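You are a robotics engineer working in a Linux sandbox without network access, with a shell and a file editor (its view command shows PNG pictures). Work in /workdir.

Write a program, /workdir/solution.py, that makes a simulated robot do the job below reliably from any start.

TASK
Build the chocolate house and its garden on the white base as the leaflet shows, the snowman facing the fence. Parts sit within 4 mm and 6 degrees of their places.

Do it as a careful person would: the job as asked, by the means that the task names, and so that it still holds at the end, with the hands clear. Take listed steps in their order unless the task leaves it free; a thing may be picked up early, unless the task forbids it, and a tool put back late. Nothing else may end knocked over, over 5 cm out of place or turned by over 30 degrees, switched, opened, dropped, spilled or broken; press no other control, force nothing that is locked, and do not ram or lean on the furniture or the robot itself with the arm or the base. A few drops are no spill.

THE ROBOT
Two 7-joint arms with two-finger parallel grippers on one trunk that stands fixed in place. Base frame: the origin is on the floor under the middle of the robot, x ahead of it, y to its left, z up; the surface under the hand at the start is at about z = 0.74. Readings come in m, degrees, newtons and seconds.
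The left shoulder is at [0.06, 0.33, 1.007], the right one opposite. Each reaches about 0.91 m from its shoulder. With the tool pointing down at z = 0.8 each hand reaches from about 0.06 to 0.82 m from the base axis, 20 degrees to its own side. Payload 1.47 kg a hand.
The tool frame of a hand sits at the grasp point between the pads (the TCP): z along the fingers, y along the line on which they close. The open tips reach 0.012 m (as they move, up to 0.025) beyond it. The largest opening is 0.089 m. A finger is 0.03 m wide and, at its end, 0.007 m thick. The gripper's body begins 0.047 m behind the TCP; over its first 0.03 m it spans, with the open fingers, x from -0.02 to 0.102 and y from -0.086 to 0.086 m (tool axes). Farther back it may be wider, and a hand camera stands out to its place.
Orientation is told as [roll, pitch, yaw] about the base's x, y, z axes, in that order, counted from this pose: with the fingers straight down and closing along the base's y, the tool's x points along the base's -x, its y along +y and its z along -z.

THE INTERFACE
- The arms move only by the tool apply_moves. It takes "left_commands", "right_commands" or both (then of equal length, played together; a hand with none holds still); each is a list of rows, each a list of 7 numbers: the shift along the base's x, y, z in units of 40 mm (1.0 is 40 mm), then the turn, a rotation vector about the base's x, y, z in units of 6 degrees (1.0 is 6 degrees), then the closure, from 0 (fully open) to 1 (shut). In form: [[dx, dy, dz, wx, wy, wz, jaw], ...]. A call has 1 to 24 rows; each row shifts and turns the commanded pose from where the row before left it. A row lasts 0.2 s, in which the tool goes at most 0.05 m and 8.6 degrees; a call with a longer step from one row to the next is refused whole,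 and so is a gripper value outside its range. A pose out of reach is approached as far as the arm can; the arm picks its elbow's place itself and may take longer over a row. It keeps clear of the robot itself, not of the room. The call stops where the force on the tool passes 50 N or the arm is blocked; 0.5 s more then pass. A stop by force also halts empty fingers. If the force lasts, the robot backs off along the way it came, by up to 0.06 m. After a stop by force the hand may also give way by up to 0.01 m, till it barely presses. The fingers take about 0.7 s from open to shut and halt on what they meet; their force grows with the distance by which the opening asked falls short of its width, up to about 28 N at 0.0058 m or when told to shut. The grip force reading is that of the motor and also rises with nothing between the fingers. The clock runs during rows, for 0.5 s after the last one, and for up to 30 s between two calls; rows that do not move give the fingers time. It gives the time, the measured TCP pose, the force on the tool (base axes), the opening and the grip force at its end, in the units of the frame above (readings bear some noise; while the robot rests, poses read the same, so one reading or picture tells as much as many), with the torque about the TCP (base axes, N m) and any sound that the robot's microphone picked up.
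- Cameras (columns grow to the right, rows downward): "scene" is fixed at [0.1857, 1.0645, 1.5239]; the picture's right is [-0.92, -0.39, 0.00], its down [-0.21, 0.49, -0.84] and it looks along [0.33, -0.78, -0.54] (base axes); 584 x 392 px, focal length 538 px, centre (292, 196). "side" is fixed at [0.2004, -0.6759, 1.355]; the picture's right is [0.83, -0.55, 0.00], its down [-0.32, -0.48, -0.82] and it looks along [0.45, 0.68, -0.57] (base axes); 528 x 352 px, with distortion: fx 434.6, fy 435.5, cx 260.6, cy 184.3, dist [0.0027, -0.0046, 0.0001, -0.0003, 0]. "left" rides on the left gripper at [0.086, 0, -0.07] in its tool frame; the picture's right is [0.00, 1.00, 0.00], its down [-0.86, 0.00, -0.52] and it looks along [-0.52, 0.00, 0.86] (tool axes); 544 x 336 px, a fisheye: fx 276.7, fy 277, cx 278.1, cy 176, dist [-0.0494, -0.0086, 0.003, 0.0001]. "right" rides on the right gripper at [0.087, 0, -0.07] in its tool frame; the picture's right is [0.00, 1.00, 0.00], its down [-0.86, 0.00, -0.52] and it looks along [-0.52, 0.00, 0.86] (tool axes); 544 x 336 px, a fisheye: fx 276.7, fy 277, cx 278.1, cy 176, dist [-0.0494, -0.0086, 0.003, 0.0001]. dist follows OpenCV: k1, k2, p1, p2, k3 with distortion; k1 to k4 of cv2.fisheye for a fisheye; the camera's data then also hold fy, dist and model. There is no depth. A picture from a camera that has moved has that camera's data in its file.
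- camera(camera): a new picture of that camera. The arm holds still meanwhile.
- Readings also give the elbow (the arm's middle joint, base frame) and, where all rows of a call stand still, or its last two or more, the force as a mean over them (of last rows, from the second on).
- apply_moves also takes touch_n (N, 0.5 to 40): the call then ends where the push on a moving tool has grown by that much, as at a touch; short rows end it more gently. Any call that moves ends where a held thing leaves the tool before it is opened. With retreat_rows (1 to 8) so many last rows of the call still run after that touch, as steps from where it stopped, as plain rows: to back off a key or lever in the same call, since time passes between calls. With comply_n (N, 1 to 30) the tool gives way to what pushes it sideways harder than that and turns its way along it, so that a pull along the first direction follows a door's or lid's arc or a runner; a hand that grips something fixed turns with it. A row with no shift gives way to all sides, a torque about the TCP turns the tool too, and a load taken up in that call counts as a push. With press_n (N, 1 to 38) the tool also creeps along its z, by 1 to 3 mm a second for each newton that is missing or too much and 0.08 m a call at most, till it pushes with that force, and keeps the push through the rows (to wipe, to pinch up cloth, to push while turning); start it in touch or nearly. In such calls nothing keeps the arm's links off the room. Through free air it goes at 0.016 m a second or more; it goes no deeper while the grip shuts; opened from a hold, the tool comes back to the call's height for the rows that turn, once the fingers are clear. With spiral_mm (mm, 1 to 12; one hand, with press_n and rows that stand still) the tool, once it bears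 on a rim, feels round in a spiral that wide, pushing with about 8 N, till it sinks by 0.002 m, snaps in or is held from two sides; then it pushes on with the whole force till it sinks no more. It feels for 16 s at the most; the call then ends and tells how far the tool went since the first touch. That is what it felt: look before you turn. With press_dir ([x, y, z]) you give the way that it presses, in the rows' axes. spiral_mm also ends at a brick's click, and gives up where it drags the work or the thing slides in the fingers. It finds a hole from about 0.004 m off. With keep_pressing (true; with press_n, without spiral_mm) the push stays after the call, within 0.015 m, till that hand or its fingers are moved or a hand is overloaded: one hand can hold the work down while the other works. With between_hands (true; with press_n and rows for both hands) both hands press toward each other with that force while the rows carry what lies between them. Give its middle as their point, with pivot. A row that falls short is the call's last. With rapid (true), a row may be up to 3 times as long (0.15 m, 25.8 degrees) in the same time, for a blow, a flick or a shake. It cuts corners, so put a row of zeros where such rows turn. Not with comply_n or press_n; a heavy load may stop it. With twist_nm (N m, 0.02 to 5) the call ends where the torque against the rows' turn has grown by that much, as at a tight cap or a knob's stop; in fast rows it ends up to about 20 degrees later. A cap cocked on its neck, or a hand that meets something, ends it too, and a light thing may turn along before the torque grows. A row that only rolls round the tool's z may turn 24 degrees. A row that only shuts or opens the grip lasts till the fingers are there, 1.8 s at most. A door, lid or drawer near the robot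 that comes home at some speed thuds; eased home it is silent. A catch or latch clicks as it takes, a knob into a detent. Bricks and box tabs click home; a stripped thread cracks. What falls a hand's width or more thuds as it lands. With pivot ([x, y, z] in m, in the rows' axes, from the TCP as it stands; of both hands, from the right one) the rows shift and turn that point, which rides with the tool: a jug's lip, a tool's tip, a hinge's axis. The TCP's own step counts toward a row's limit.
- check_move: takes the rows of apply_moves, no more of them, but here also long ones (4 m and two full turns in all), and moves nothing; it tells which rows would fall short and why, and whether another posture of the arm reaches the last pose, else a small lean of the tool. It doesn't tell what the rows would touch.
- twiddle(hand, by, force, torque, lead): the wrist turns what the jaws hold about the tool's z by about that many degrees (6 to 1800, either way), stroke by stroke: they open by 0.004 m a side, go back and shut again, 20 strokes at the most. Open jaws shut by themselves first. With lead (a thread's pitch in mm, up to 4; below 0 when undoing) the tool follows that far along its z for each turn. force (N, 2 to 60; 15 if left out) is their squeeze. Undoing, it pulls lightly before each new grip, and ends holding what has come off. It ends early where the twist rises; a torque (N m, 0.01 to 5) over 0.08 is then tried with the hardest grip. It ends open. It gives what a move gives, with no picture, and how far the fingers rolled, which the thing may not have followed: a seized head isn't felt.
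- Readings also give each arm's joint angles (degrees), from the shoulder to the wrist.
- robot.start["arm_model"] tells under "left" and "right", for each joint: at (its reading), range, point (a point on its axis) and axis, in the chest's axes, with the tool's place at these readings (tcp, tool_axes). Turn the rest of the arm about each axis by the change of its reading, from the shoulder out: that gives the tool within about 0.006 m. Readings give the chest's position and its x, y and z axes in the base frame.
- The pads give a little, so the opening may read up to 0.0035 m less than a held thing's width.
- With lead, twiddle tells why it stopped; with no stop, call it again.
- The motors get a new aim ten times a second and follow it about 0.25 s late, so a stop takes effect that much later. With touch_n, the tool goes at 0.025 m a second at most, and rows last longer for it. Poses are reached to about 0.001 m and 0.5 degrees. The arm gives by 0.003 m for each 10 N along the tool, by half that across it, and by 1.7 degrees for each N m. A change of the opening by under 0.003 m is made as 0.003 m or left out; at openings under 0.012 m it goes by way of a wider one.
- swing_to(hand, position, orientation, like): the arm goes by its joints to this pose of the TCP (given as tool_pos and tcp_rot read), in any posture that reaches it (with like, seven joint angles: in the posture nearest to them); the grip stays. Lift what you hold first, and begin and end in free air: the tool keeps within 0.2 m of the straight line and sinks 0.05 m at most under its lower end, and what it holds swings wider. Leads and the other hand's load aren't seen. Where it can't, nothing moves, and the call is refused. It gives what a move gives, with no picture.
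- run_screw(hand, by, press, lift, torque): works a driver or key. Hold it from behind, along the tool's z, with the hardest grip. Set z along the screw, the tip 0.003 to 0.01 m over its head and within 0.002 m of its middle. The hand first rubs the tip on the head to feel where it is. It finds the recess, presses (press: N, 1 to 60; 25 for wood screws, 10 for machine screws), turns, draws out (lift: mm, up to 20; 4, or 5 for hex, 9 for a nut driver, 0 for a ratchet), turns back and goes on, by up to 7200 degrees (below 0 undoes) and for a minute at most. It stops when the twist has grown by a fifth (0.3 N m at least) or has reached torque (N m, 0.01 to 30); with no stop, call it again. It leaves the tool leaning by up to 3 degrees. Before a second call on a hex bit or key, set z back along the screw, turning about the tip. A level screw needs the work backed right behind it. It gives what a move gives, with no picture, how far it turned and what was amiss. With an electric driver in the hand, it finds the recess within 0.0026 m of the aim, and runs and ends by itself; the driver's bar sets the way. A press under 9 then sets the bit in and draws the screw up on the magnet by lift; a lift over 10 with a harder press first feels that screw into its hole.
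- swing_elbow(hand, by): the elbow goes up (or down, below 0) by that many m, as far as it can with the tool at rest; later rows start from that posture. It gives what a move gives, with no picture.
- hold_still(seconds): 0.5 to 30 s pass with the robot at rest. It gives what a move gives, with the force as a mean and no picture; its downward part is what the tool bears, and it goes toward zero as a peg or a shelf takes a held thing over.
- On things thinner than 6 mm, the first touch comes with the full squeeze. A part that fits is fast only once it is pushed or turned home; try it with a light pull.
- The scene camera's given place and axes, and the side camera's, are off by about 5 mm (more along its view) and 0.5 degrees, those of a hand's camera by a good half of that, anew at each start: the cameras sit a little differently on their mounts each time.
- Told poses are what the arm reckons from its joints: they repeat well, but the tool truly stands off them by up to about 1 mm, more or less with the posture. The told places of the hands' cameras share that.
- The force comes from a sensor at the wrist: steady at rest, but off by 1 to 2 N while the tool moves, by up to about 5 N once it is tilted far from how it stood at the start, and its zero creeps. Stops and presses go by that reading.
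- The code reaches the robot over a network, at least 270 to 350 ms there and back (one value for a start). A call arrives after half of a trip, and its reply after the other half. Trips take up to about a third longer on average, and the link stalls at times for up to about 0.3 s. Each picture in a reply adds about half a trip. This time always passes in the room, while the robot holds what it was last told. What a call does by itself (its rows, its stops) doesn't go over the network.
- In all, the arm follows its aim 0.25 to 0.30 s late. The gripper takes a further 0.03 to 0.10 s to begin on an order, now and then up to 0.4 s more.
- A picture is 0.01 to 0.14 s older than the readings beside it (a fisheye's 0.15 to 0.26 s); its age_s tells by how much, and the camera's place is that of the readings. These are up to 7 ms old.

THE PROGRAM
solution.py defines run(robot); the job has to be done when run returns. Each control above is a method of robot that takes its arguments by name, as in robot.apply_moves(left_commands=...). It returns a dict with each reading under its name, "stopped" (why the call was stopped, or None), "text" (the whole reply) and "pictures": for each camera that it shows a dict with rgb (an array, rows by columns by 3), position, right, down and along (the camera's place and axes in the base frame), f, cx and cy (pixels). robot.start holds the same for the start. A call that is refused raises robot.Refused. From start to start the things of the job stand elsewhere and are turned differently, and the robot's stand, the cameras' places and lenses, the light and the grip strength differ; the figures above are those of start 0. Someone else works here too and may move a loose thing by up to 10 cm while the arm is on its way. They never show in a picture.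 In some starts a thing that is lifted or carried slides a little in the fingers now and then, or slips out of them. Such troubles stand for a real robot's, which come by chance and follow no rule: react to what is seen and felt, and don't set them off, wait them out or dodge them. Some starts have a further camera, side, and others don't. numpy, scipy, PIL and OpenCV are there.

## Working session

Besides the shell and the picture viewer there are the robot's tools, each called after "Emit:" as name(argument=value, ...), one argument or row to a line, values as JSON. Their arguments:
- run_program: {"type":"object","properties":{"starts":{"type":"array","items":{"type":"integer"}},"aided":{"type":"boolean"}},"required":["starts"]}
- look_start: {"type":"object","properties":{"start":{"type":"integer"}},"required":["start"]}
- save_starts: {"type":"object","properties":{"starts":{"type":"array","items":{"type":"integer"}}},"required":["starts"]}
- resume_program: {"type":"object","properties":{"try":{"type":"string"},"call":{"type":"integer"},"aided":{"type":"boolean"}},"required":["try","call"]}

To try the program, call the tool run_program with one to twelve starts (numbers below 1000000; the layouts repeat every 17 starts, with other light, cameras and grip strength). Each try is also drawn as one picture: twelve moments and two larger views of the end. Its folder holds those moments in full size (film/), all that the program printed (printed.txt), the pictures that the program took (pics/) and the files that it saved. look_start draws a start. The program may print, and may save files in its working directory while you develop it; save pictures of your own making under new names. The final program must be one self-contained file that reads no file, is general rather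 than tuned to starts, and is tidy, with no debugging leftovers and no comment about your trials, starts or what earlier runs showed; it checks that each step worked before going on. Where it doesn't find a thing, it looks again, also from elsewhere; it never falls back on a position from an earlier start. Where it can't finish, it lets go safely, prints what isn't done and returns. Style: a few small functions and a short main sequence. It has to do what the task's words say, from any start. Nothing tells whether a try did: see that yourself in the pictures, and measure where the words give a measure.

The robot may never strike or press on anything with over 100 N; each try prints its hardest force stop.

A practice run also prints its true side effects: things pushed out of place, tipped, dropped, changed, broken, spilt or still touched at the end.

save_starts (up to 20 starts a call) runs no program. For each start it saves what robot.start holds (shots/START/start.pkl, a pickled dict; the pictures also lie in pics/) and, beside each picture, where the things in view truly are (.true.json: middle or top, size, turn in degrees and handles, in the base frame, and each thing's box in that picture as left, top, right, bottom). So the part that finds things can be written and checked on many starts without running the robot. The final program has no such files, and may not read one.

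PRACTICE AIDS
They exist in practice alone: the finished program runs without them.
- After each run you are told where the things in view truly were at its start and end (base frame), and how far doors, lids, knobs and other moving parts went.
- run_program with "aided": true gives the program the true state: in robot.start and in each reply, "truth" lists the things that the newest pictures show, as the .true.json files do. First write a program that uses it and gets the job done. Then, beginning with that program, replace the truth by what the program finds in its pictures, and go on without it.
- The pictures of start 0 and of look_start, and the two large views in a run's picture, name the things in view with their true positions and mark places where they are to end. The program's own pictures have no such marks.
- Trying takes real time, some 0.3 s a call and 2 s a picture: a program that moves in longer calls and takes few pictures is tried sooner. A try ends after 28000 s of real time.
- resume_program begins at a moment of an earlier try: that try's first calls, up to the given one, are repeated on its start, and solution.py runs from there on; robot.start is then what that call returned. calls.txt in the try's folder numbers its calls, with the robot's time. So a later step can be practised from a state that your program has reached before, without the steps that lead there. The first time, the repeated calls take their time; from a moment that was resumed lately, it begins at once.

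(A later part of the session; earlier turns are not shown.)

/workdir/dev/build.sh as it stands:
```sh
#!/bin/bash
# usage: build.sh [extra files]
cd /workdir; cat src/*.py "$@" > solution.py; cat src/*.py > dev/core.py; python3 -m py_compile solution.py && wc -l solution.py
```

```bash
cd /workdir; cat src/h_job.py; cat dev/hook.py dev/drop.py dev/x_quick.py dev/limit.py
```

```text
# ---------------------------------------------------------------- taking a part

def grasp(move):
    return move.part.pose @ move.start_turn @ move.hold.pose


def approach(scene, move):
    """Bring the hand before a part and measure it from two sides; tell whether it lies as the move assumes."""
    arm, part, planned = move.arm, move.part, move.part.pose

    def as_planned(views):
        faced = part.kind.face(part, views, scene.things) or not move.final
        return faced and move.hold in part.holds and norm(gap(planned, part.pose)) < 15

    sides = bearing(planned[:3, 1]) + np.array([-30, 30]) if part.kind is HEADS else bearing(grasp(move)[:3, 0]) + np.array([-90, 90])
    arm.opening = move.hold.opening
    aside = scene.look_at(arm, part.middle, sides)
    scene.measure(part, [aside], 12 if part.upright else 3)
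    if not as_planned([aside]):
        return False
    arm.travel(grasp(move) @ shift(0, 0, -45))
    ahead = arm.look()
    if part.upright:
        scene.measure(part, [ahead], 4)
    scene.measure(part, [ahead, aside], 2)
    return as_planned([ahead, aside])


def pick(scene, move):
    """Take a part and lift it clear."""
    arm, part, hold, tool = move.arm, move.part, move.hold, grasp(move)
    if arm.line(tool, stride=10, touch_n=7):
        arm.line(arm.pose @ shift(0, 0, -1.2))
    reached = norm(gap(arm.pose, tool)) < 3.5
    if reached:
        arm.grip(hold.width - min(0.6, 0.5 * sum(part.setbacks.values())) if part.kind.soft else 0)
    if not (reached and (arm.grips(hold.width) or part.kind.soft)):
        arm.draw_back(hold.opening)
        raise Trouble(f"the {part.name} wasn't caught")
    arm.look()
    arm.part, arm.hold, part.origin = part, hold, part.state
    part.carrier = Thing("pads", None, np.eye(4), arm)
    part.local = twist(untwist(inv(arm.pose) @ tool) * (1, 0, 1, 0, 1, 0)) @ inv(hold.pose)
    arm.line(shift(0, 0, 14) @ arm.pose, stride=5)
    arm.line(shift(0, 0, 100) @ arm.pose)
    check_hold(scene, arm, arm.look())


def check_hold(scene, arm, view):
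    """See that the part is still in the hand, and how it lies there."""
    part = arm.part
    if part.upright and part.kind in (BODIES, HEADS, ROOFS):
        others = [other for other in scene.things if other is not part]
        part.pose = max([part.at(part.pose @ shift(0, 0, -slid)) for slid in (0, 11)],
                        key=lambda guess: fit(guess, [view], others, (0, 0, 7, 0, 0, 0))).pose
    spans = (0, 0.5, 0, 0.2, 0, 0.2) if part.upright else (3, 1, 3, 3, 8, 3)
    share = fit(part.carrier, [view], scene.things, spans, [part])
    if part.kind.soft:
        held = face_wafer(part, [view], scene.things) if part.kind is WAFERS else share > PRESENT
    else:
        held = abs(arm.width - arm.hold.width) < 3 or arm.grips(arm.hold.width)
    if not held:
        raise Lost(arm.release())


# ---------------------------------------------------------------- setting it in its place

HOVER = 32.0


def seat_pose(move):
    return move.carrier.pose @ move.seat if move.carrier else move.seat


def seat_axes(move):
    """The axes along which a part is aimed and lowered."""
    return seat_pose(move)[:3, :3] if move.carrier else np.eye(3)


def tool_for(move, place):
    """Where the tool must be for the held part to stand so far off its seat."""
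    return shift(*seat_axes(move) @ place) @ seat_pose(move) @ inv(move.part.pose) @ move.arm.pose


def offset(move):
    """How far the part is shifted and turned off its seat."""
    return (gap(seat_pose(move), move.part.pose).reshape(2, 3) @ seat_axes(move)).ravel()


def sight(scene, move, doubt):
    """Look at the held part and the base together."""
    view = move.arm.look()
    check_hold(scene, move.arm, view)
    if move.carrier:
        scene.measure(move.carrier, [view], doubt)


def aim(scene, move, place):
    """Bring the held part exactly to a place over its seat."""
    for _ in range(3):
        sight(scene, move, 4)
        error = offset(move) - np.r_[place, 0, 0, 0]
        move.arm.nudge(tool_for(move, place))
        if norm(error[:2]) < 1.5 and norm(error[3:]) < 1.2:
            return


def lower(scene, move, feel_round):
    """Lower the held part till it bears, feeling round for the opening if asked; tell whether it went in."""
    arm, part, kind, down = move.arm, move.part, move.part.kind, -seat_axes(move)[:, 2]
    arm.line(shift(*down * (offset(move)[2] + 1)) @ arm.pose, stride=1.5, touch_n=4 if kind.soft else 7)
    if kind in (BODIES, HEADS):
        check_hold(scene, arm, arm.look())
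    if offset(move)[2] > kind.depth + 1.5:
        part.pose = shift(*down * (offset(move)[2] - kind.depth)) @ part.pose
    if feel_round and offset(move)[2] > kind.depth - 2.5:
        arm.play([np.zeros(6)] * 2, press_n=10, spiral_mm=3, press_dir=down.tolist())
    return offset(move)[2] < kind.depth - 2.5 or not move.carrier


def set_in(scene, move):
    """Put the held part into its seat; where it bears too soon, try again a little to the side.

    A part that has slid in the fingers bears too soon as well: a touch on the rim, well aside, tells by how much."""
    arm, kind = move.arm, move.part.kind
    slide = kind.slide * move.final
    for attempt, (x, y) in enumerate([(0, 0), (0, 2.5), (0, 0), (0.7, 0.3), (-0.7, -0.3), (0, -2.5), (0, 0.7), (0, -0.7)]):
        aim(scene, move, (x, y, HOVER) if not slide else (-slide, 0, HOVER))
        if lower(scene, move, attempt > 2 and abs(y) < 1 and not kind.soft and not slide):
            if slide:
                height = offset(move)[2] + 0.7
                arm.line(tool_for(move, (-slide, 0, height)), tool_for(move, (-0.5, 0, height)), stride=1, touch_n=5)
            return
        arm.line(shift(*seat_axes(move)[:, 2] * (HOVER - offset(move)[2])) @ arm.pose, stride=5)
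    raise Trouble(f"the {kind.name} would not go in")


def place(scene, move):
    """Carry the held part to its seat, set it in, let go and see that it stays."""
    arm, part, kind = move.arm, move.part, move.part.kind
    rise = scene.base.pose[:3, :3] @ kind.slant * max(25, scene.table + 95 - seat_pose(move)[2, 3])
    over = (-kind.slide * move.final, 0, HOVER)
    scene.use(arm)
    arm.travel(shift(*rise) @ tool_for(move, over))
    sight(scene, move, 12)
    arm.line(shift(*rise) @ tool_for(move, over), tool_for(move, over), stride=10, touch_n=7)
    set_in(scene, move)
    arm.release()
    part.state = move.carrier, move.seat, bool(move.carrier) or move.seat[2, 2] > 0.99
    view = arm.look()
    if move.carrier:
        fit(move.carrier, [view], scene.things, move.carrier.spans(3))
    if fit(part, [view], scene.things, part.spans(3)) < PRESENT:
        raise Lost(part)
    scene.settle(part)


def note_seat(scene, part):
    """Note in which seat a part has been let go, if in any; tell whether it has."""
    telling = part.shape.telling | (part.kind is HEADS)
    for seat, spin in itertools.product(vacant(scene, part.kind), part.kind.turns):
        error = untwist(inv(scene.base.pose @ seat @ spin) @ part.pose)
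        if norm(error[:3]) < 3.5 and norm(error[3:] * telling) < 5 and all(arm.part is not part for arm in scene.arms):
            part.put_on(scene.base)
            part.seat = seat
    return part.seat is not None


# ---------------------------------------------------------------- the job

def build(scene, kind):
    """Fill a vacant seat with a part of this kind. Tell whether that went smoothly."""
    part, seat = choose(scene, kind)
    for _ in range(24):
        if note_seat(scene, part):
            return not part.setbacks
        move = plan(scene, part, seat)
        attempt = move.arm, move.hold, bool(move.carrier)
        try:
            if move.arm.part:
                place(scene, move)
            elif approach(scene, move):
                pick(scene, move)
        except Lost as lost:
            part.setbacks[attempt] += 0.3
            scene.find_again(lost.thing)
        except Trouble:
            part.setbacks[attempt] += 5 if move.arm.part else 1
    raise Trouble(f"the {part.name} would not go into its place")


def inspect(scene):
    """Look at the work from three sides, and find whatever has left its seat."""
    views = scene.look_round(scene.base.middle)
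    fit(scene.base, views, scene.things, scene.base.spans(12))
    for part in [thing for thing in scene.things if isinstance(thing, Part) and thing.seat is not None]:
        others = [other for other in scene.things if other is not part]
        shown = sum(len(view.outline(part, others)[0]) for view in views)
        if shown > 40 and fit(part.at(part.pose), views, others, part.spans(2)) < 0.0:
            part.seat = None
            scene.find_again(part)
            note_seat(scene, part)


def unbuilt(scene):
    return [kind for kind in LEAFLET for _ in vacant(scene, kind)]


def withdraw(scene):
    """Set down whatever is still held, and take both hands away."""
    for arm in sorted(scene.arms, key=lambda arm: arm.pose[2, 3]):
        for rest in rests(scene, arm.part) if arm.part else []:
            move = route(scene, arm.part, [first_stand(scene, arm.part), rest]) if arm.part else NO_MOVE
            with contextlib.suppress(Trouble):
                if move.arm:
                    place(scene, move)
        with contextlib.suppress(Trouble):
            arm.park()


def run(robot):
    scene = Scene(robot)
    try:
        scene.explore()
        for _ in range(30):
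            if unbuilt(scene) and not (build(scene, unbuilt(scene)[0]) and unbuilt(scene)):
                inspect(scene)
    except Trouble as trouble:
        print(f"Stopped: {trouble}.")
    withdraw(scene)
    if unbuilt(scene):
        print("Not in place:", ", ".join(kind.name for kind in unbuilt(scene)))


# ======== dev hook
import pickle as _pk, time as _time, traceback as _tb
np.set_printoptions(precision=2, suppress=True, linewidth=200)
NOTES=[]; LOG=[]; STATES={}; _views=[]; _t0=_time.time(); _CLOCK=[0]; _ROB=[None]
_SH={id(v):k for k,v in list(globals().items()) if isinstance(v,Shape)}
_KN={id(v):k for k,v in list(globals().items()) if isinstance(v,Kind)}
def _th(t): return (t.name,_SH.get(id(t.shape)),None if t.pose is None else t.pose.copy())
_logf=open('log.txt','w')
def dbg(*a): print('%.0f'%_CLOCK[0],*a,file=_logf,flush=True)
class _Rob:
    def __init__(s,r): s._r=r; s.start=r.start; s.Refused=r.Refused; s.last=r.start; s.n=0; s.npic=0
    def __getattr__(s,n):
        f=getattr(s._r,n)
        def g(**k):
            try: r=f(**k)
            except s.Refused as e: dbg('   refused',n,str(e)[:200]); raise
            s.n+=1
            if n=='camera': s.pic=r; s.npic+=1
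            elif 'time_s' in r:
                s.last=r; _CLOCK[0]=r['time_s']
                ex=[l for l in r['text'].split('\n') if l and not l.startswith(('left_','right_','chest','time_s','left joints','right joints','truth','stops so far'))]
                if ex: dbg('   call',s.n,n,{a:b for a,b in k.items() if 'commands' not in a and a!='press_dir'},' | '.join(ex).replace('the force on the tool changed by as much as was asked; the commanded pose now lies on the row\'s line, as far along as the tool got','TOUCH')[:300])
            return r
        return g
_look=Arm.look
def _look2(self,*a,**k):
    v=_look(self,*a,**k); r=self.robot.pic; p=r['pictures'][self.side]
    v.idx=len(_views); v.truth=r.get('truth'); v.call=self.robot.n
    _views.append(dict(png=cv2.imencode('.png',p['rgb'])[1],pic={k:x for k,x in p.items() if k!='rgb'},camera=v.camera.copy(),tool=v.hand.pose.copy(),width=self.width,side=self.side,truth=v.truth,call=v.call,t=_CLOCK[0]))
    return v
Arm.look=_look2
_fit=fit
def fit(thing,views,others,spans,traced=None,**k):
    things=traced or [thing]; p0=thing.pose; before=[_th(t) for t in things]; sh=_fit(thing,views,others,spans,traced,**k)
    LOG.append(dict(before=before,after=[_th(t) for t in things],views=[v.idx for v in views],others=[_th(t) for t in others if t not in things],spans=spans,frame=p0,share=sh))
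    dbg('   fit#%d'%(len(LOG)-1),thing.name,len(things),'v',[v.idx for v in views],'share %.2f'%sh,untwist(inv(p0)@thing.pose))
    return sh
_TN={'gable':'gable wall','side wall':'side wall','door':'door slab','tree':'fir tree','fence':'fence panel','roof':'roof slab','candy stick':'candy stick',"snowman's body":'snowman body','wafer':'wafer roll','base':'snow base'}
def _tr(part,truth):
    ts=[t for t in truth or [] if t['name']==_TN.get(part.name)]
    if not ts: return None
    t=min(ts,key=lambda t:norm(np.array(t['centre'])*1e3-part.middle))
    return '%s tilt %s/%.0f dyaw %.1f'%(((np.array(t['centre'])*1e3-part.middle)@part.pose[:3,:3]).round(1),t['tilt'],np.degrees(np.arccos(part.pose[2,2].clip(-1,1))),(t['yaw']-bearing(part.pose[:3,0])+90)%180-90)
def _wrap(owner,name,after,before=None):
    f=owner[name] if isinstance(owner,dict) else getattr(owner,name)
    def g(*a,**k):
        t0=_time.process_time()
        if before: before(*a)
        try: r=f(*a,**k)
        except Trouble as e:
            if not getattr(e,'told',0): e.told=1; dbg('TROUBLE in',name,e); NOTES.append('<%d %s: %s>'%(_CLOCK[0],name,str(e).replace('is not where it was','lost')[4:]))
            raise
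        if after: after(r,_time.process_time()-t0,*a)
        return r
    if isinstance(owner,dict): owner[name]=g
    else: setattr(owner,name,g)
def _state(sc):
    return dict(origins=[(None if not getattr(t,'origin',None) else (sc.things.index(t.origin[0]) if t.origin[0] else None,)+tuple(t.origin[1:])) for t in sc.things],table=sc.table,back=sc.back,mounts=[(a.mount,a.told_mount,a.opening) for a in sc.arms],
      things=[(t.name,_KN[id(t.kind)] if isinstance(t,Part) else None,_SH[id(t.shape)],t.local if t.carrier in sc.things else t.pose,sc.things.index(t.carrier) if t.carrier in sc.things else None,t.upright,
               next((i for i,s in enumerate(t.kind.seats) if s is t.seat),None) if isinstance(t,Part) else None) for t in sc.things])
def _restore(sc,st):
    G=globals(); sc.table,sc.back=st['table'],st['back']; sc.things=[]
    for a,(m,t,o) in zip(sc.arms,st['mounts']): a.mount,a.told_mount,a.opening=m,t,o
    for n,k,sh,loc,c,up,seat in st['things']:
        t=Part(G[k],loc) if k else Thing(n,G[sh],loc); t.upright=up; sc.things.append(t)
        if seat is not None: t.seat=t.kind.seats[seat]
    for t,row in zip(sc.things,st['things']): t.carrier=None if row[4] is None else sc.things[row[4]]
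    sc.base=sc.things[0]
def _save(sc,label): STATES[_ROB[0].n]=(label,_state(sc))
_G=globals(); _tries=[0]
_wrap(_G,'build',lambda r,dt,sc,k:dbg('DONE',k.name),lambda sc,k:(_save(sc,k.name),dbg('BUILD',k.name,'after call',_ROB[0].n)))
_wrap(_G,'plan',lambda m,dt,sc,p,s:dbg('plan',p.name,m.arm.side,'cost %.2f hold %d'%(m.cost,p.holds.index(m.hold)),'final' if m.final else 'rest '+('slot' if m.carrier else 'table' if m.seat[2,2]>.99 else 'lying'),'held' if m.arm.part else '','%.1fs'%dt))
_wrap(_G,'approach',lambda r,dt,sc,m:dbg('approach',r,'truth',_tr(m.part,_views[-1]['truth'])))
_wrap(_G,'pick',None)
_wrap(Arm,'grips',lambda r,dt,a,w:dbg('  grips',r,'%.1f mm %.1f N'%(a.width,_ROB[0].last[a.side+'_grip_force'])))
_wrap(_G,'check_hold',lambda r,dt,sc,a,v:dbg('  truth-held',_tr(a.part,v.truth),'w %.1f sq %.1f'%(a.width,_ROB[0].last[a.side+'_grip_force'])))
_wrap(_G,'aim',lambda r,dt,sc,m,p:dbg('aimed',offset(m)))
def _low(r,dt,sc,m,f): _tries[0]+=1; dbg('lowered',r,offset(m),np.array(_ROB[0].last[m.arm.side+'_wrist_force']))
_wrap(_G,'lower',_low)
def _set(r,dt,sc,m): NOTES.append('%s%s%s%d'%('' if m.final else '*' if m.carrier else '^' if m.seat[2,2]>.99 else '_',m.part.name[-4:],m.arm.side[0].upper(),_tries[0])); dbg('set',offset(m))
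_wrap(_G,'set_in',_set,lambda *a:_tries.__setitem__(0,0))
_wrap(_G,'place',lambda r,dt,sc,m:dbg('placed',offset(m),'truth',_tr(m.part,_views[-1]['truth'])))
_wrap(_G,'feel_height',lambda r,dt,*a:dbg('felt %.2f'%r))
_wrap(_G,'calibrate',lambda r,dt,a,b:dbg('calibrated',a.side,untwist(inv(a.told_mount)@a.mount),untwist(b.pose)))
_wrap(Scene,'find',lambda r,dt,sc,t,v,*a:dbg('found',t.name,untwist(t.pose),'upright' if t.upright else 'FALLEN','%.1fs'%dt,'truth',_tr(t,sum([x['truth'] or [] for x in _views[-3:]],[]))),lambda sc,t,v,*a:(dbg('find',t.name,'views',[x.idx for x in v]),LOG.append(dict(find=sc.things.index(t),state=_state(sc),views=[x.idx for x in v],share=0,after=[],before=[],others=[]))))
_wrap(Scene,'look_round',None,lambda sc,p:(dbg('look round',p),NOTES.append('o')))
_wrap(_G,'inspect',None,lambda sc:dbg('INSPECT'))
_run=run
def run(robot):
    R=_ROB[0]=_Rob(robot)
    try: (globals().get('experiment') or _run)(R)
    except Exception: print(_tb.format_exc()[-600:])
    print(' '.join(NOTES)); print('calls',R.n,'pics',R.npic,'sim %.0f real %.0f cpu %.0f'%(_CLOCK[0],_time.time()-_t0,_time.process_time()))
    _pk.dump(dict(views=_views,fits=LOG,states=STATES),open('rec.pkl','wb'))


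# ======== forced drops
_RNG=[None]; _PEND=[None]
_place0=place
def place(scene,move):
    if _PEND[0] is None: return _place0(scene,move)
    phase,_PEND[0]=_PEND[0],None; arm=move.arm; u=_RNG[0].uniform(); scene.use(arm)
    over=tool_for(move,(0,0,HOVER)); top=arm.aloft(over)
    if phase=='lift': arm.line(shift(0,0,u*100-40)@arm.pose)
    elif phase=='swing':
        way=arm.chain.forward(np.linspace(*arm.chain.solve([arm.aloft(arm.pose),top])[0],11))[0]; arm.travel(arm.aloft(way[int(u*10.99)]))
    else: arm.travel(shift(0,0,20+u*(top[2,3]-over[2,3]-20))@over)
    dbg('DROP',move.part.name,phase,move.part.middle); NOTES.append('\n  DROP-'+move.part.name[-4:]+'-'+phase)
    arm.grip(move.hold.opening); arm.robot.hold_still(seconds=1.0)
    raise Lost(arm.release())
def _seed(R): _RNG[0]=np.random.default_rng(int(abs(R.start['left_tool_pos'][0]*1e4+R.start['right_tool_pos'][1]*1e7))+SEED)
def _try(sc,kind,phase,budget=520):
    _PEND[0]=phase; _END[0]=_CLOCK[0]+budget
    try: build(sc,kind); NOTES.append('OK'); return True
    except Trouble as e:
        NOTES.append('FAIL'); dbg('FAIL',e); _END[0]=1e9; withdraw(sc); return False
_END=[1e9]; _plan0=plan
def plan(*a):
    if _CLOCK[0]>_END[0]: raise Trouble('    out of time')
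    return _plan0(*a)
SEED=1
def experiment(R):
    _seed(R); sc=Scene(R); sc.explore()
    pool=[GABLES,WALLS,DOORS,TREES,BODIES,STICKS,FENCES,ROOFS,WAFERS]
    kinds=[pool[i] for i in sorted(_RNG[0].choice(7,3,replace=False))]
    for k in kinds:
        ok=_try(sc,k,_RNG[0].choice(['swing','swing','descent']),400)
        if ok and k is BODIES: _try(sc,HEADS,'swing',400)


_p=plan
def plan(*a):
    if _CLOCK[0]>1700: raise Trouble('out of time')
    return _p(*a)
```

```bash
cd /workdir; dev/build.sh dev/hook.py dev/limit.py; cp -r src dev/src_019; ls runs | tail -5; cat dev/tools.py; df -h /workdir | tail -1
```

```text
1772 solution.py
018_start4
018_start5
018_start7
018_start8
018_start9
import sys; sys.path.insert(0,'/workdir/dev')
from core import *
import pickle, glob, json, time
np.set_printoptions(precision=2, suppress=True, linewidth=170)
def load(run,n): return pickle.load(open(glob.glob(f'/workdir/runs/{run}*/{n}.pkl')[0],'rb'))
MOUNT0=shift(86.4,0,-70.1)@turn('y',-31.1)@turn('z',90)
CORR0={'left':twist([0.67,1.7,1.47,-.05,.04,-.01]),'right':twist([2.8,4.4,-5.1,-.16,-.28,-.22])}
def toolof(r,side):
    T=shift(*1000*np.array(r[side+'_tool_pos'])); T[:3,:3]=Rotation.from_euler('xyz',r[side+'_tcp_rot'],degrees=True).as_matrix(); return T@DOWN
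def oldview(run,n):
    d=load(run,n); cam=told_camera(d['pic']); tool=cam@inv(MOUNT0)
    if run=='003': side='left' if n[0] in 'bk' else 'right'; d['reply'][side+'_gripper_width']=.089
    else: side=min(('left','right'),key=lambda s:norm(toolof(d['reply'],s)[:3,3]-tool[:3,3]))
    v=View(d['pic'],cam@CORR0[side],Thing('hand',hand_shape(round(d['reply'][side+'_gripper_width']*1000)),tool)); v.d=d; v.side=side
    return v
def draw(v,things,others=(),scale=3,crop=None,pad=12,label=''):
    im=cv2.resize(np.clip(v.rgb[:,:,::-1],0,255).astype(np.uint8),None,fx=scale,fy=scale,interpolation=cv2.INTER_CUBIC); al=[]
    for t in things:
        p,n=v.outline(t,list(others)); uv=(v.pixels(p)+.5)*scale-.5; al.append(uv)
        for u in uv: cv2.circle(im,(int(round(u[0])),int(round(u[1]))),1,(255,255,0),-1)
    if crop:
        al=np.concatenate(al)
        c=(al.min(0)+al.max(0))/2 if len(al) else np.array([272,168])*scale
        im=cv2.getRectSubPix(im,crop,(float(round(c[0])),float(round(c[1]))))
    im=np.ascontiguousarray(im[::-1,::-1]); cv2.putText(im,label,(3,16),0,.55,(0,255,255),2)
    return im
def mont(ims,cols,out='m1'):
    ims=list(ims)
    while len(ims)%cols: ims.append(ims[0]*0)
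    cv2.imwrite(f'/workdir/v/{out}.png',np.vstack([np.hstack(ims[i:i+cols]) for i in range(0,len(ims),cols)]))
import core
class Rec:
    def __init__(s,run):
        s.dir=sorted(glob.glob(f'/workdir/runs/{run}*'),key=len)[0]; d=pickle.load(open(s.dir+'/rec.pkl','rb')); s.V,s.F=d['views'],d['fits']; s.d=d
    def view(s,i):
        r=s.V[i]; v=View(dict(r['pic'],rgb=cv2.imdecode(r['png'],1)),r['camera'],Thing('hand',hand_shape(round(r['width'])),r['tool'])); v.r=r; return v
    def things(s,l): return [Thing(n,getattr(core,k),p) for n,k,p in l if k and p is not None]
    def fit(s,i,when='after'):
        f=s.F[i]; return s.things(f[when]),[s.view(k) for k in f['views']],s.things(f['others']),f['spans'],f['frame']
    def draw(s,i,scale=2,crop=None,when='after',k=-1):
        t,v,o,_,_=s.fit(i,when); return draw(v[k],t,o+t,scale,crop,label=f'#{i} {s.F[i]["share"]:.2f}')
import resource
def rss(): return resource.getrusage(resource.RUSAGE_SELF).ru_maxrss//1024
class _R0:
    def __init__(s,k=0): s.start=pickle.load(open(f'/workdir/shots/{k}/start.pkl','rb'))
def scene_of(st,k=0):
    sc=Scene(_R0(k)); G=vars(core); sc.table,sc.back=st['table'],st['back']; sc.things=[]
    for a,(m,t,o) in zip(sc.arms,st['mounts']): a.mount,a.told_mount,a.opening=m,t,o
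    for n,k,sh,loc,c,up,seat in st['things']:
        t=Part(G[k],loc) if k else Thing(n,G[sh],loc); t.upright=up; sc.things.append(t)
        if seat is not None: t.seat=t.kind.seats[seat]
    for t,row in zip(sc.things,st['things']): t.carrier=None if row[4] is None else sc.things[row[4]]
    for t,o in zip(sc.things,st.get('origins',[])):
        if o: t.origin=(None if o[0] is None else sc.things[o[0]],)+o[1:]
    sc.base=sc.things[0]; return sc
/dev/vda        252G  3.9G   78G   5% /
```

Emit:
run_program(
  starts=[17,18,19,20,21,22,23,24],
)

```text
start 17: the program ran to its end; ended at 1466 s after 676 calls; force stops 0; side effects: none; picture: runs/019_start17/film.png
truly, at the start (base frame, m): snow base middle [0.586, 0.114, 0.748], turned -95.0 degrees; gable wall middle [0.588, 0.344, 0.796], turned -91.0 degrees; gable wall middle [0.546, 0.345, 0.796], turned -91.0 degrees; side wall middle [0.504, 0.345, 0.776], turned -91.0 degrees; side wall middle [0.462, 0.346, 0.776], turned -91.0 degrees; door slab middle [0.42, 0.346, 0.774], turned -91.0 degrees; fir tree middle [0.686, -0.099, 0.79], turned -90.0 degrees; fir tree middle [0.687, -0.193, 0.79], turned -90.0 degrees; fence panel middle [0.642, -0.1, 0.766], turned -90.0 degrees; fence panel middle [0.643, -0.194, 0.766], turned -90.0 degrees; roof slab middle [0.767, -0.052, 0.755], turned 180.0 degrees; candy stick middle [0.59, -0.075, 0.776], turned -90.0 degrees; roof slab middle [0.763, 0.105, 0.755], turned -161.0 degrees; candy stick middle [0.59, -0.121, 0.776], turned -90.0 degrees; wafer roll middle [0.532, -0.147, 0.762], turned 0.0 degrees; snowman body middle [0.758, -0.299, 0.759], turned 118.0 degrees
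truly, at the end (base frame, m): snow base middle [0.586, 0.114, 0.748], turned -95.0 degrees; gable wall middle [0.654, 0.107, 0.796], turned -95.0 degrees; gable wall middle [0.562, 0.116, 0.796], turned 85.0 degrees; side wall middle [0.603, 0.065, 0.776], turned 175.0 degrees; side wall middle [0.613, 0.158, 0.776], turned 175.0 degrees; door slab middle [0.552, 0.116, 0.774], turned 84.0 degrees; fir tree middle [0.64, 0.21, 0.79], turned -95.0 degrees; fir tree middle [0.621, 0.009, 0.79], turned -95.0 degrees; fence panel middle [0.52, 0.2, 0.766], turned 85.0 degrees; fence panel middle [0.505, 0.041, 0.766], turned -95.0 degrees; roof slab middle [0.604, 0.075, 0.835], turned -95.0 degrees; candy stick middle [0.515, 0.147, 0.776], turned -50.0 degrees; roof slab middle [0.61, 0.147, 0.835], turned 85.0 degrees; candy stick middle [0.51, 0.094, 0.776], turned -20.0 degrees; wafer roll middle [0.608, 0.111, 0.854], turned 85.0 degrees; snowman body middle [0.552, 0.02, 0.766], turned -162.0 degrees
ableL1 ableL1 wallL1 wallL3 doorL1 roofR1 <597 approach: roof lost> o o roofL1 o aferL1 treeL1 treeR1 <990 pick: snowman's body lost> o bodyR1 o headR1 tickR1 tickR1 enceR1 enceR1 o
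calls 676 pics 161 sim 1466 real 2114 cpu 100

start 18: the program ran to its end; ended at 1807 s after 827 calls; force stops 0; side effects: none; picture: runs/019_start18/film.png
truly, at the start (base frame, m): snow base middle [0.431, 0.086, 0.748], turned -7.0 degrees; gable wall middle [0.632, 0.312, 0.796], turned -116.0 degrees; gable wall middle [0.594, 0.331, 0.796], turned -116.0 degrees; side wall middle [0.557, 0.349, 0.776], turned -116.0 degrees; side wall middle [0.519, 0.368, 0.776], turned -116.0 degrees; door slab middle [0.481, 0.386, 0.774], turned -116.0 degrees; fir tree middle [0.645, -0.156, 0.79], turned -91.0 degrees; fir tree middle [0.643, -0.25, 0.79], turned -91.0 degrees; fence panel middle [0.601, -0.155, 0.766], turned -91.0 degrees; fence panel middle [0.599, -0.249, 0.766], turned -91.0 degrees; roof slab middle [0.717, -0.01, 0.755], turned 179.0 degrees; candy stick middle [0.549, -0.13, 0.776], turned -91.0 degrees; roof slab middle [0.655, 0.135, 0.755], turned 165.0 degrees; candy stick middle [0.548, -0.176, 0.776], turned -91.0 degrees; wafer roll middle [0.49, -0.201, 0.762], turned -1.0 degrees; snowman body middle [0.401, -0.113, 0.759], turned 115.0 degrees
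truly, at the end (base frame, m): snow base middle [0.431, 0.086, 0.748], turned -7.0 degrees; gable wall middle [0.427, 0.062, 0.796], turned -7.0 degrees; gable wall middle [0.439, 0.154, 0.796], turned 173.0 degrees; side wall middle [0.387, 0.113, 0.776], turned 83.0 degrees; side wall middle [0.479, 0.102, 0.776], turned 83.0 degrees; door slab middle [0.426, 0.052, 0.774], turned 173.0 degrees; fir tree middle [0.336, 0.143, 0.79], turned 173.0 degrees; fir tree middle [0.537, 0.119, 0.79], turned -7.0 degrees; fence panel middle [0.501, 0.003, 0.766], turned -7.0 degrees; fence panel middle [0.342, 0.023, 0.766], turned 172.0 degrees; roof slab middle [0.469, 0.104, 0.835], turned -7.0 degrees; candy stick middle [0.396, 0.016, 0.776], turned 53.0 degrees; roof slab middle [0.397, 0.112, 0.835], turned 173.0 degrees; candy stick middle [0.447, 0.01, 0.776], turned 68.0 degrees; wafer roll middle [0.433, 0.108, 0.854], turned 173.0 degrees; snowman body middle [0.524, 0.05, 0.766], turned 34.0 degrees
Stopped: the fence is nowhere to be seen.
Not in place: fence
ableL1 ableL1 wallL1 wallL1 doorL1 ^roofL1 roofL1 roofL1 aferR1 treeR1 treeR1 bodyL1 headR1 tickR1 tickR1 enceR1 enceR1 <1247 approach: fence lost> o o o o o <1803 find: fence is nowhere to be seen>
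calls 827 pics 238 sim 1807 real 2695 cpu 139

start 19: the program ran to its end; ended at 1451 s after 689 calls; force stops 0; side effects: none; picture: runs/019_start19/film.png
truly, at the start (base frame, m): snow base middle [0.561, 0.105, 0.748], turned -90.0 degrees; gable wall middle [0.565, 0.372, 0.796], turned -100.0 degrees; gable wall middle [0.524, 0.379, 0.796], turned -100.0 degrees; side wall middle [0.483, 0.386, 0.776], turned -100.0 degrees; side wall middle [0.441, 0.394, 0.776], turned -100.0 degrees; door slab middle [0.4, 0.401, 0.774], turned -100.0 degrees; fir tree middle [0.567, -0.099, 0.79], turned -91.0 degrees; fir tree middle [0.564, -0.193, 0.79], turned -91.0 degrees; fence panel middle [0.523, -0.098, 0.766], turned -91.0 degrees; fence panel middle [0.52, -0.192, 0.766], turned -91.0 degrees; roof slab middle [0.716, 0.026, 0.755], turned 179.0 degrees; candy stick middle [0.471, -0.072, 0.776], turned -91.0 degrees; roof slab middle [0.361, 0.14, 0.755], turned -3.0 degrees; candy stick middle [0.47, -0.118, 0.776], turned -91.0 degrees; wafer roll middle [0.411, -0.142, 0.762], turned -1.0 degrees; snowman body middle [0.686, -0.138, 0.759], turned -59.0 degrees
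truly, at the end (base frame, m): snow base middle [0.561, 0.105, 0.748], turned -90.0 degrees; gable wall middle [0.63, 0.105, 0.796], turned 90.0 degrees; gable wall middle [0.536, 0.105, 0.796], turned -90.0 degrees; side wall middle [0.583, 0.152, 0.776], turned 0.0 degrees; side wall middle [0.583, 0.059, 0.776], turned 0.0 degrees; door slab middle [0.527, 0.106, 0.774], turned 90.0 degrees; fir tree middle [0.607, 0.207, 0.79], turned -90.0 degrees; fir tree middle [0.606, 0.004, 0.79], turned -90.0 degrees; fence panel middle [0.487, 0.025, 0.766], turned -90.0 degrees; fence panel middle [0.488, 0.186, 0.766], turned 90.0 degrees; roof slab middle [0.584, 0.069, 0.835], turned -90.0 degrees; candy stick middle [0.487, 0.132, 0.776], turned 165.0 degrees; roof slab middle [0.582, 0.141, 0.835], turned 90.0 degrees; candy stick middle [0.487, 0.08, 0.776], turned -90.0 degrees; wafer roll middle [0.584, 0.105, 0.854], turned 90.0 degrees; snowman body middle [0.536, 0.009, 0.766], turned 112.0 degrees
ableL1 ableL1 wallL1 wallL1 doorL1 roofL1 roofR1 aferL1 treeL1 treeR1 bodyR1 headR1 tickR1 tickL1 enceL1 enceR1 <1154 approach: fence lost> o o o o o o <1414 look_round: left arm finds no way> o
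calls 685 pics 180 sim 1451 real 2203 cpu 109

start 20: the program ran to its end; ended at 1674 s after 749 calls; force stops 0; side effects: none; picture: runs/019_start20/film.png
truly, at the start (base frame, m): snow base middle [0.443, 0.152, 0.748], turned -7.0 degrees; gable wall middle [0.752, 0.353, 0.796], turned -90.0 degrees; gable wall middle [0.71, 0.353, 0.796], turned -90.0 degrees; side wall middle [0.668, 0.353, 0.776], turned -90.0 degrees; side wall middle [0.626, 0.354, 0.776], turned -90.0 degrees; door slab middle [0.584, 0.354, 0.774], turned -90.0 degrees; fir tree middle [0.645, -0.113, 0.79], turned -107.0 degrees; fir tree middle [0.617, -0.203, 0.79], turned -107.0 degrees; fence panel middle [0.603, -0.1, 0.766], turned -107.0 degrees; fence panel middle [0.575, -0.19, 0.766], turned -107.0 degrees; roof slab middle [0.744, 0.041, 0.755], turned 178.0 degrees; candy stick middle [0.561, -0.061, 0.776], turned -107.0 degrees; roof slab middle [0.71, 0.197, 0.755], turned -167.0 degrees; candy stick middle [0.547, -0.105, 0.776], turned -107.0 degrees; wafer roll middle [0.483, -0.112, 0.762], turned -17.0 degrees; snowman body middle [0.492, -0.29, 0.759], turned -4.0 degrees
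truly, at the end (base frame, m): snow base middle [0.441, 0.153, 0.748], turned -7.0 degrees; gable wall middle [0.437, 0.129, 0.796], turned 173.0 degrees; gable wall middle [0.449, 0.221, 0.796], turned 173.0 degrees; side wall middle [0.489, 0.168, 0.776], turned 82.0 degrees; side wall middle [0.397, 0.181, 0.776], turned -98.0 degrees; door slab middle [0.436, 0.119, 0.774], turned 173.0 degrees; fir tree middle [0.547, 0.184, 0.79], turned 173.0 degrees; fir tree middle [0.347, 0.211, 0.79], turned 173.0 degrees; fence panel middle [0.351, 0.09, 0.766], turned 173.0 degrees; fence panel middle [0.511, 0.069, 0.766], turned -7.0 degrees; roof slab middle [0.479, 0.169, 0.835], turned -8.0 degrees; candy stick middle [0.457, 0.076, 0.776], turned 68.0 degrees; roof slab middle [0.407, 0.178, 0.835], turned 172.0 degrees; candy stick middle [0.406, 0.083, 0.776], turned 37.0 degrees; wafer roll middle [0.443, 0.175, 0.854], turned -9.0 degrees; snowman body middle [0.534, 0.116, 0.766], turned -174.0 degrees
ableL1 ableL4 wallL1 wallL1 doorL1 ^roofL1 roofR1 <667 place: roof lost> o o o o o o o roofR1 o roofL1 aferL1 treeR1 treeR1 bodyR1 headR1 tickL1 tickR1 enceR1 enceR1 o
calls 749 pics 188 sim 1674 real 2506 cpu 118

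start 21: the program ran to its end; ended at 1332 s after 627 calls; force stops 0; side effects: none; picture: runs/019_start21/film.png
truly, at the start (base frame, m): snow base middle [0.541, 0.009, 0.748], turned 154.0 degrees; gable wall middle [0.763, 0.268, 0.796], turned -83.0 degrees; gable wall middle [0.721, 0.263, 0.796], turned -83.0 degrees; side wall middle [0.68, 0.258, 0.776], turned -83.0 degrees; side wall middle [0.638, 0.253, 0.776], turned -83.0 degrees; door slab middle [0.596, 0.249, 0.774], turned -83.0 degrees; fir tree middle [0.615, -0.211, 0.79], turned -89.0 degrees; fir tree middle [0.616, -0.305, 0.79], turned -89.0 degrees; fence panel middle [0.571, -0.212, 0.766], turned -89.0 degrees; fence panel middle [0.572, -0.306, 0.766], turned -89.0 degrees; roof slab middle [0.767, -0.054, 0.755], turned -174.0 degrees; candy stick middle [0.519, -0.188, 0.776], turned -89.0 degrees; roof slab middle [0.759, 0.094, 0.755], turned -176.0 degrees; candy stick middle [0.519, -0.234, 0.776], turned -89.0 degrees; wafer roll middle [0.461, -0.261, 0.762], turned 1.0 degrees; snowman body middle [0.662, -0.442, 0.759], turned 44.0 degrees
truly, at the end (base frame, m): snow base middle [0.541, 0.009, 0.748], turned 154.0 degrees; gable wall middle [0.551, 0.031, 0.796], turned 154.0 degrees; gable wall middle [0.51, -0.053, 0.796], turned -26.0 degrees; side wall middle [0.572, -0.032, 0.776], turned -117.0 degrees; side wall middle [0.489, 0.009, 0.776], turned -117.0 degrees; door slab middle [0.556, 0.04, 0.774], turned -26.0 degrees; fir tree middle [0.611, -0.077, 0.79], turned -27.0 degrees; fir tree middle [0.431, 0.013, 0.79], turned 154.0 degrees; fence panel middle [0.645, 0.04, 0.766], turned 154.0 degrees; fence panel middle [0.502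, 0.111, 0.766], turned -26.0 degrees; roof slab middle [0.563, -0.027, 0.835], turned -26.0 degrees; candy stick middle [0.597, 0.064, 0.776], turned 154.0 degrees; roof slab middle [0.499, 0.006, 0.835], turned 154.0 degrees; candy stick middle [0.55, 0.086, 0.776], turned -116.0 degrees; wafer roll middle [0.531, -0.011, 0.854], turned 154.0 degrees; snowman body middle [0.465, 0.074, 0.766], turned 109.0 degrees
ableL1 ableL1 wallL1 wallL1 doorL1 ^roofR1 roofL1 roofL1 aferR1 treeR4 treeR1 bodyR1 headR1 tickL1 tickR1 enceR1 enceR1 <1248 approach: fence lost> o o <1292 look_round: left arm fell short: None> o
calls 627 pics 153 sim 1332 real 2010 cpu 89

start 22: the program ran to its end; ended at 1362 s after 628 calls; force stops 0; side effects: none; picture: runs/019_start22/film.png
truly, at the start (base frame, m): snow base middle [0.4, 0.122, 0.748], turned 4.0 degrees; gable wall middle [0.677, 0.394, 0.796], turned -80.0 degrees; gable wall middle [0.636, 0.386, 0.796], turned -80.0 degrees; side wall middle [0.594, 0.379, 0.776], turned -80.0 degrees; side wall middle [0.553, 0.372, 0.776], turned -80.0 degrees; door slab middle [0.512, 0.364, 0.774], turned -80.0 degrees; fir tree middle [0.649, -0.118, 0.79], turned -90.0 degrees; fir tree middle [0.649, -0.212, 0.79], turned -90.0 degrees; fence panel middle [0.605, -0.118, 0.766], turned -90.0 degrees; fence panel middle [0.605, -0.212, 0.766], turned -90.0 degrees; roof slab middle [0.66, 0.015, 0.755], turned -173.0 degrees; candy stick middle [0.553, -0.093, 0.776], turned -90.0 degrees; roof slab middle [0.696, 0.207, 0.755], turned -170.0 degrees; candy stick middle [0.553, -0.139, 0.776], turned -90.0 degrees; wafer roll middle [0.495, -0.165, 0.762], turned 0.0 degrees; snowman body middle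 [0.387, -0.048, 0.759], turned 117.0 degrees
truly, at the end (base frame, m): snow base middle [0.401, 0.122, 0.748], turned 4.0 degrees; gable wall middle [0.396, 0.191, 0.796], turned 4.0 degrees; gable wall middle [0.402, 0.098, 0.796], turned 4.0 degrees; side wall middle [0.445, 0.147, 0.776], turned 94.0 degrees; side wall middle [0.353, 0.141, 0.776], turned 94.0 degrees; door slab middle [0.403, 0.088, 0.774], turned -176.0 degrees; fir tree middle [0.296, 0.16, 0.79], turned 4.0 degrees; fir tree middle [0.498, 0.174, 0.79], turned 4.0 degrees; fence panel middle [0.326, 0.043, 0.766], turned -176.0 degrees; fence panel middle [0.486, 0.054, 0.766], turned 4.0 degrees; roof slab middle [0.363, 0.142, 0.835], turned -176.0 degrees; candy stick middle [0.38, 0.046, 0.776], turned 49.0 degrees; roof slab middle [0.435, 0.146, 0.835], turned 4.0 degrees; candy stick middle [0.432, 0.05, 0.776], turned 80.0 degrees; wafer roll middle [0.399, 0.145, 0.854], turned 11.0 degrees; snowman body middle [0.499, 0.104, 0.766], turned 162.0 degrees
ableL3 ableL3 wallL1 wallL1 doorL3 ^roofL1 roofR1 roofL1 aferL1 treeR1 treeR1 bodyL1 headR1 tickR1 tickR1 enceR1 enceR1 o
calls 627 pics 156 sim 1362 real 2000 cpu 81

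start 23: the program ran to its end; ended at 1348 s after 628 calls; force stops 0; side effects: none; picture: runs/019_start23/film.png
truly, at the start (base frame, m): snow base middle [0.496, -0.001, 0.748], turned 28.0 degrees; gable wall middle [0.576, 0.283, 0.796], turned -84.0 degrees; gable wall middle [0.535, 0.279, 0.796], turned -84.0 degrees; side wall middle [0.493, 0.275, 0.776], turned -84.0 degrees; side wall middle [0.451, 0.27, 0.776], turned -84.0 degrees; door slab middle [0.409, 0.266, 0.774], turned -84.0 degrees; fir tree middle [0.639, -0.224, 0.79], turned -91.0 degrees; fir tree middle [0.637, -0.318, 0.79], turned -91.0 degrees; fence panel middle [0.595, -0.223, 0.766], turned -91.0 degrees; fence panel middle [0.593, -0.317, 0.766], turned -91.0 degrees; roof slab middle [0.73, -0.072, 0.755], turned -179.0 degrees; candy stick middle [0.544, -0.197, 0.776], turned -91.0 degrees; roof slab middle [0.721, 0.08, 0.755], turned -172.0 degrees; candy stick middle [0.543, -0.243, 0.776], turned -91.0 degrees; wafer roll middle [0.484, -0.268, 0.762], turned -1.0 degrees; snowman body middle [0.581, -0.423, 0.759], turned -38.0 degrees
truly, at the end (base frame, m): snow base middle [0.495, -0.002, 0.748], turned 28.0 degrees; gable wall middle [0.506, -0.024, 0.796], turned 28.0 degrees; gable wall middle [0.462, 0.058, 0.796], turned -152.0 degrees; side wall middle [0.444, -0.005, 0.776], turned 118.0 degrees; side wall middle [0.525, 0.039, 0.776], turned -62.0 degrees; door slab middle [0.511, -0.033, 0.774], turned -152.0 degrees; fir tree middle [0.385, -0.01, 0.79], turned 28.0 degrees; fir tree middle [0.563, 0.086, 0.79], turned 28.0 degrees; fence panel middle [0.601, -0.029, 0.766], turned 28.0 degrees; fence panel middle [0.459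, -0.105, 0.766], turned -152.0 degrees; roof slab middle [0.517, 0.033, 0.835], turned 28.0 degrees; candy stick middle [0.552, -0.055, 0.776], turned 88.0 degrees; roof slab middle [0.453, -0.001, 0.835], turned -152.0 degrees; candy stick middle [0.507, -0.079, 0.776], turned 42.0 degrees; wafer roll middle [0.485, 0.016, 0.854], turned -154.0 degrees; snowman body middle [0.592, 0.022, 0.766], turned -179.0 degrees
ableL1 ableL1 wallL1 wallL1 doorL1 roofL1 ^roofR1 roofL1 aferR1 treeR4 treeR4 bodyR1 headR1 tickR1 tickR1 enceR1 enceR1 o
calls 628 pics 155 sim 1348 real 2009 cpu 82

start 24: the program ran to its end; ended at 1378 s after 632 calls; force stops 0; side effects: none; picture: runs/019_start24/film.png
truly, at the start (base frame, m): snow base middle [0.455, 0.027, 0.748], turned 12.0 degrees; gable wall middle [0.529, 0.34, 0.796], turned -53.0 degrees; gable wall middle [0.495, 0.315, 0.796], turned -53.0 degrees; side wall middle [0.462, 0.29, 0.776], turned -53.0 degrees; side wall middle [0.428, 0.264, 0.776], turned -53.0 degrees; door slab middle [0.395, 0.239, 0.774], turned -53.0 degrees; fir tree middle [0.649, -0.168, 0.79], turned -90.0 degrees; fir tree middle [0.649, -0.262, 0.79], turned -90.0 degrees; fence panel middle [0.605, -0.168, 0.766], turned -90.0 degrees; fence panel middle [0.605, -0.262, 0.766], turned -90.0 degrees; roof slab middle [0.714, -0.005, 0.755], turned 176.0 degrees; candy stick middle [0.553, -0.143, 0.776], turned -90.0 degrees; roof slab middle [0.697, 0.173, 0.755], turned -163.0 degrees; candy stick middle [0.553, -0.189, 0.776], turned -90.0 degrees; wafer roll middle [0.495, -0.215, 0.762], turned 0.0 degrees; snowman body middle [0.41, -0.141, 0.759], turned -56.0 degrees
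truly, at the end (base frame, m): snow base middle [0.366, 0.028, 0.748], turned 12.0 degrees; gable wall middle [0.352, 0.095, 0.796], turned 12.0 degrees; gable wall middle [0.371, 0.004, 0.796], turned -168.0 degrees; side wall middle [0.407, 0.059, 0.776], turned -78.0 degrees; side wall middle [0.316, 0.04, 0.776], turned -78.0 degrees; door slab middle [0.373, -0.005, 0.774], turned -168.0 degrees; fir tree middle [0.258, 0.051, 0.79], turned 12.0 degrees; fir tree middle [0.456, 0.093, 0.79], turned 12.0 degrees; fence panel middle [0.303, -0.061, 0.766], turned -168.0 degrees; fence panel middle [0.46, -0.028, 0.766], turned 12.0 degrees; roof slab middle [0.327, 0.041, 0.835], turned -168.0 degrees; candy stick middle [0.356, -0.049, 0.776], turned 30.0 degrees; roof slab middle [0.397, 0.056, 0.835], turned 12.0 degrees; candy stick middle [0.407, -0.039, 0.776], turned 87.0 degrees; wafer roll middle [0.362, 0.049, 0.854], turned 12.0 degrees; snowman body middle [0.466, 0.024, 0.766], turned 18.0 degrees
<35 calibrate: base lost> ableL1 ableL1 wallL1 wallL1 doorL1 ^roofR1 roofL1 roofL1 aferR1 treeR4 treeR1 bodyL1 headR1 tickR1 tickR1 enceR1 enceR1 o
calls 631 pics 155 sim 1378 real 1973 cpu 84
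```

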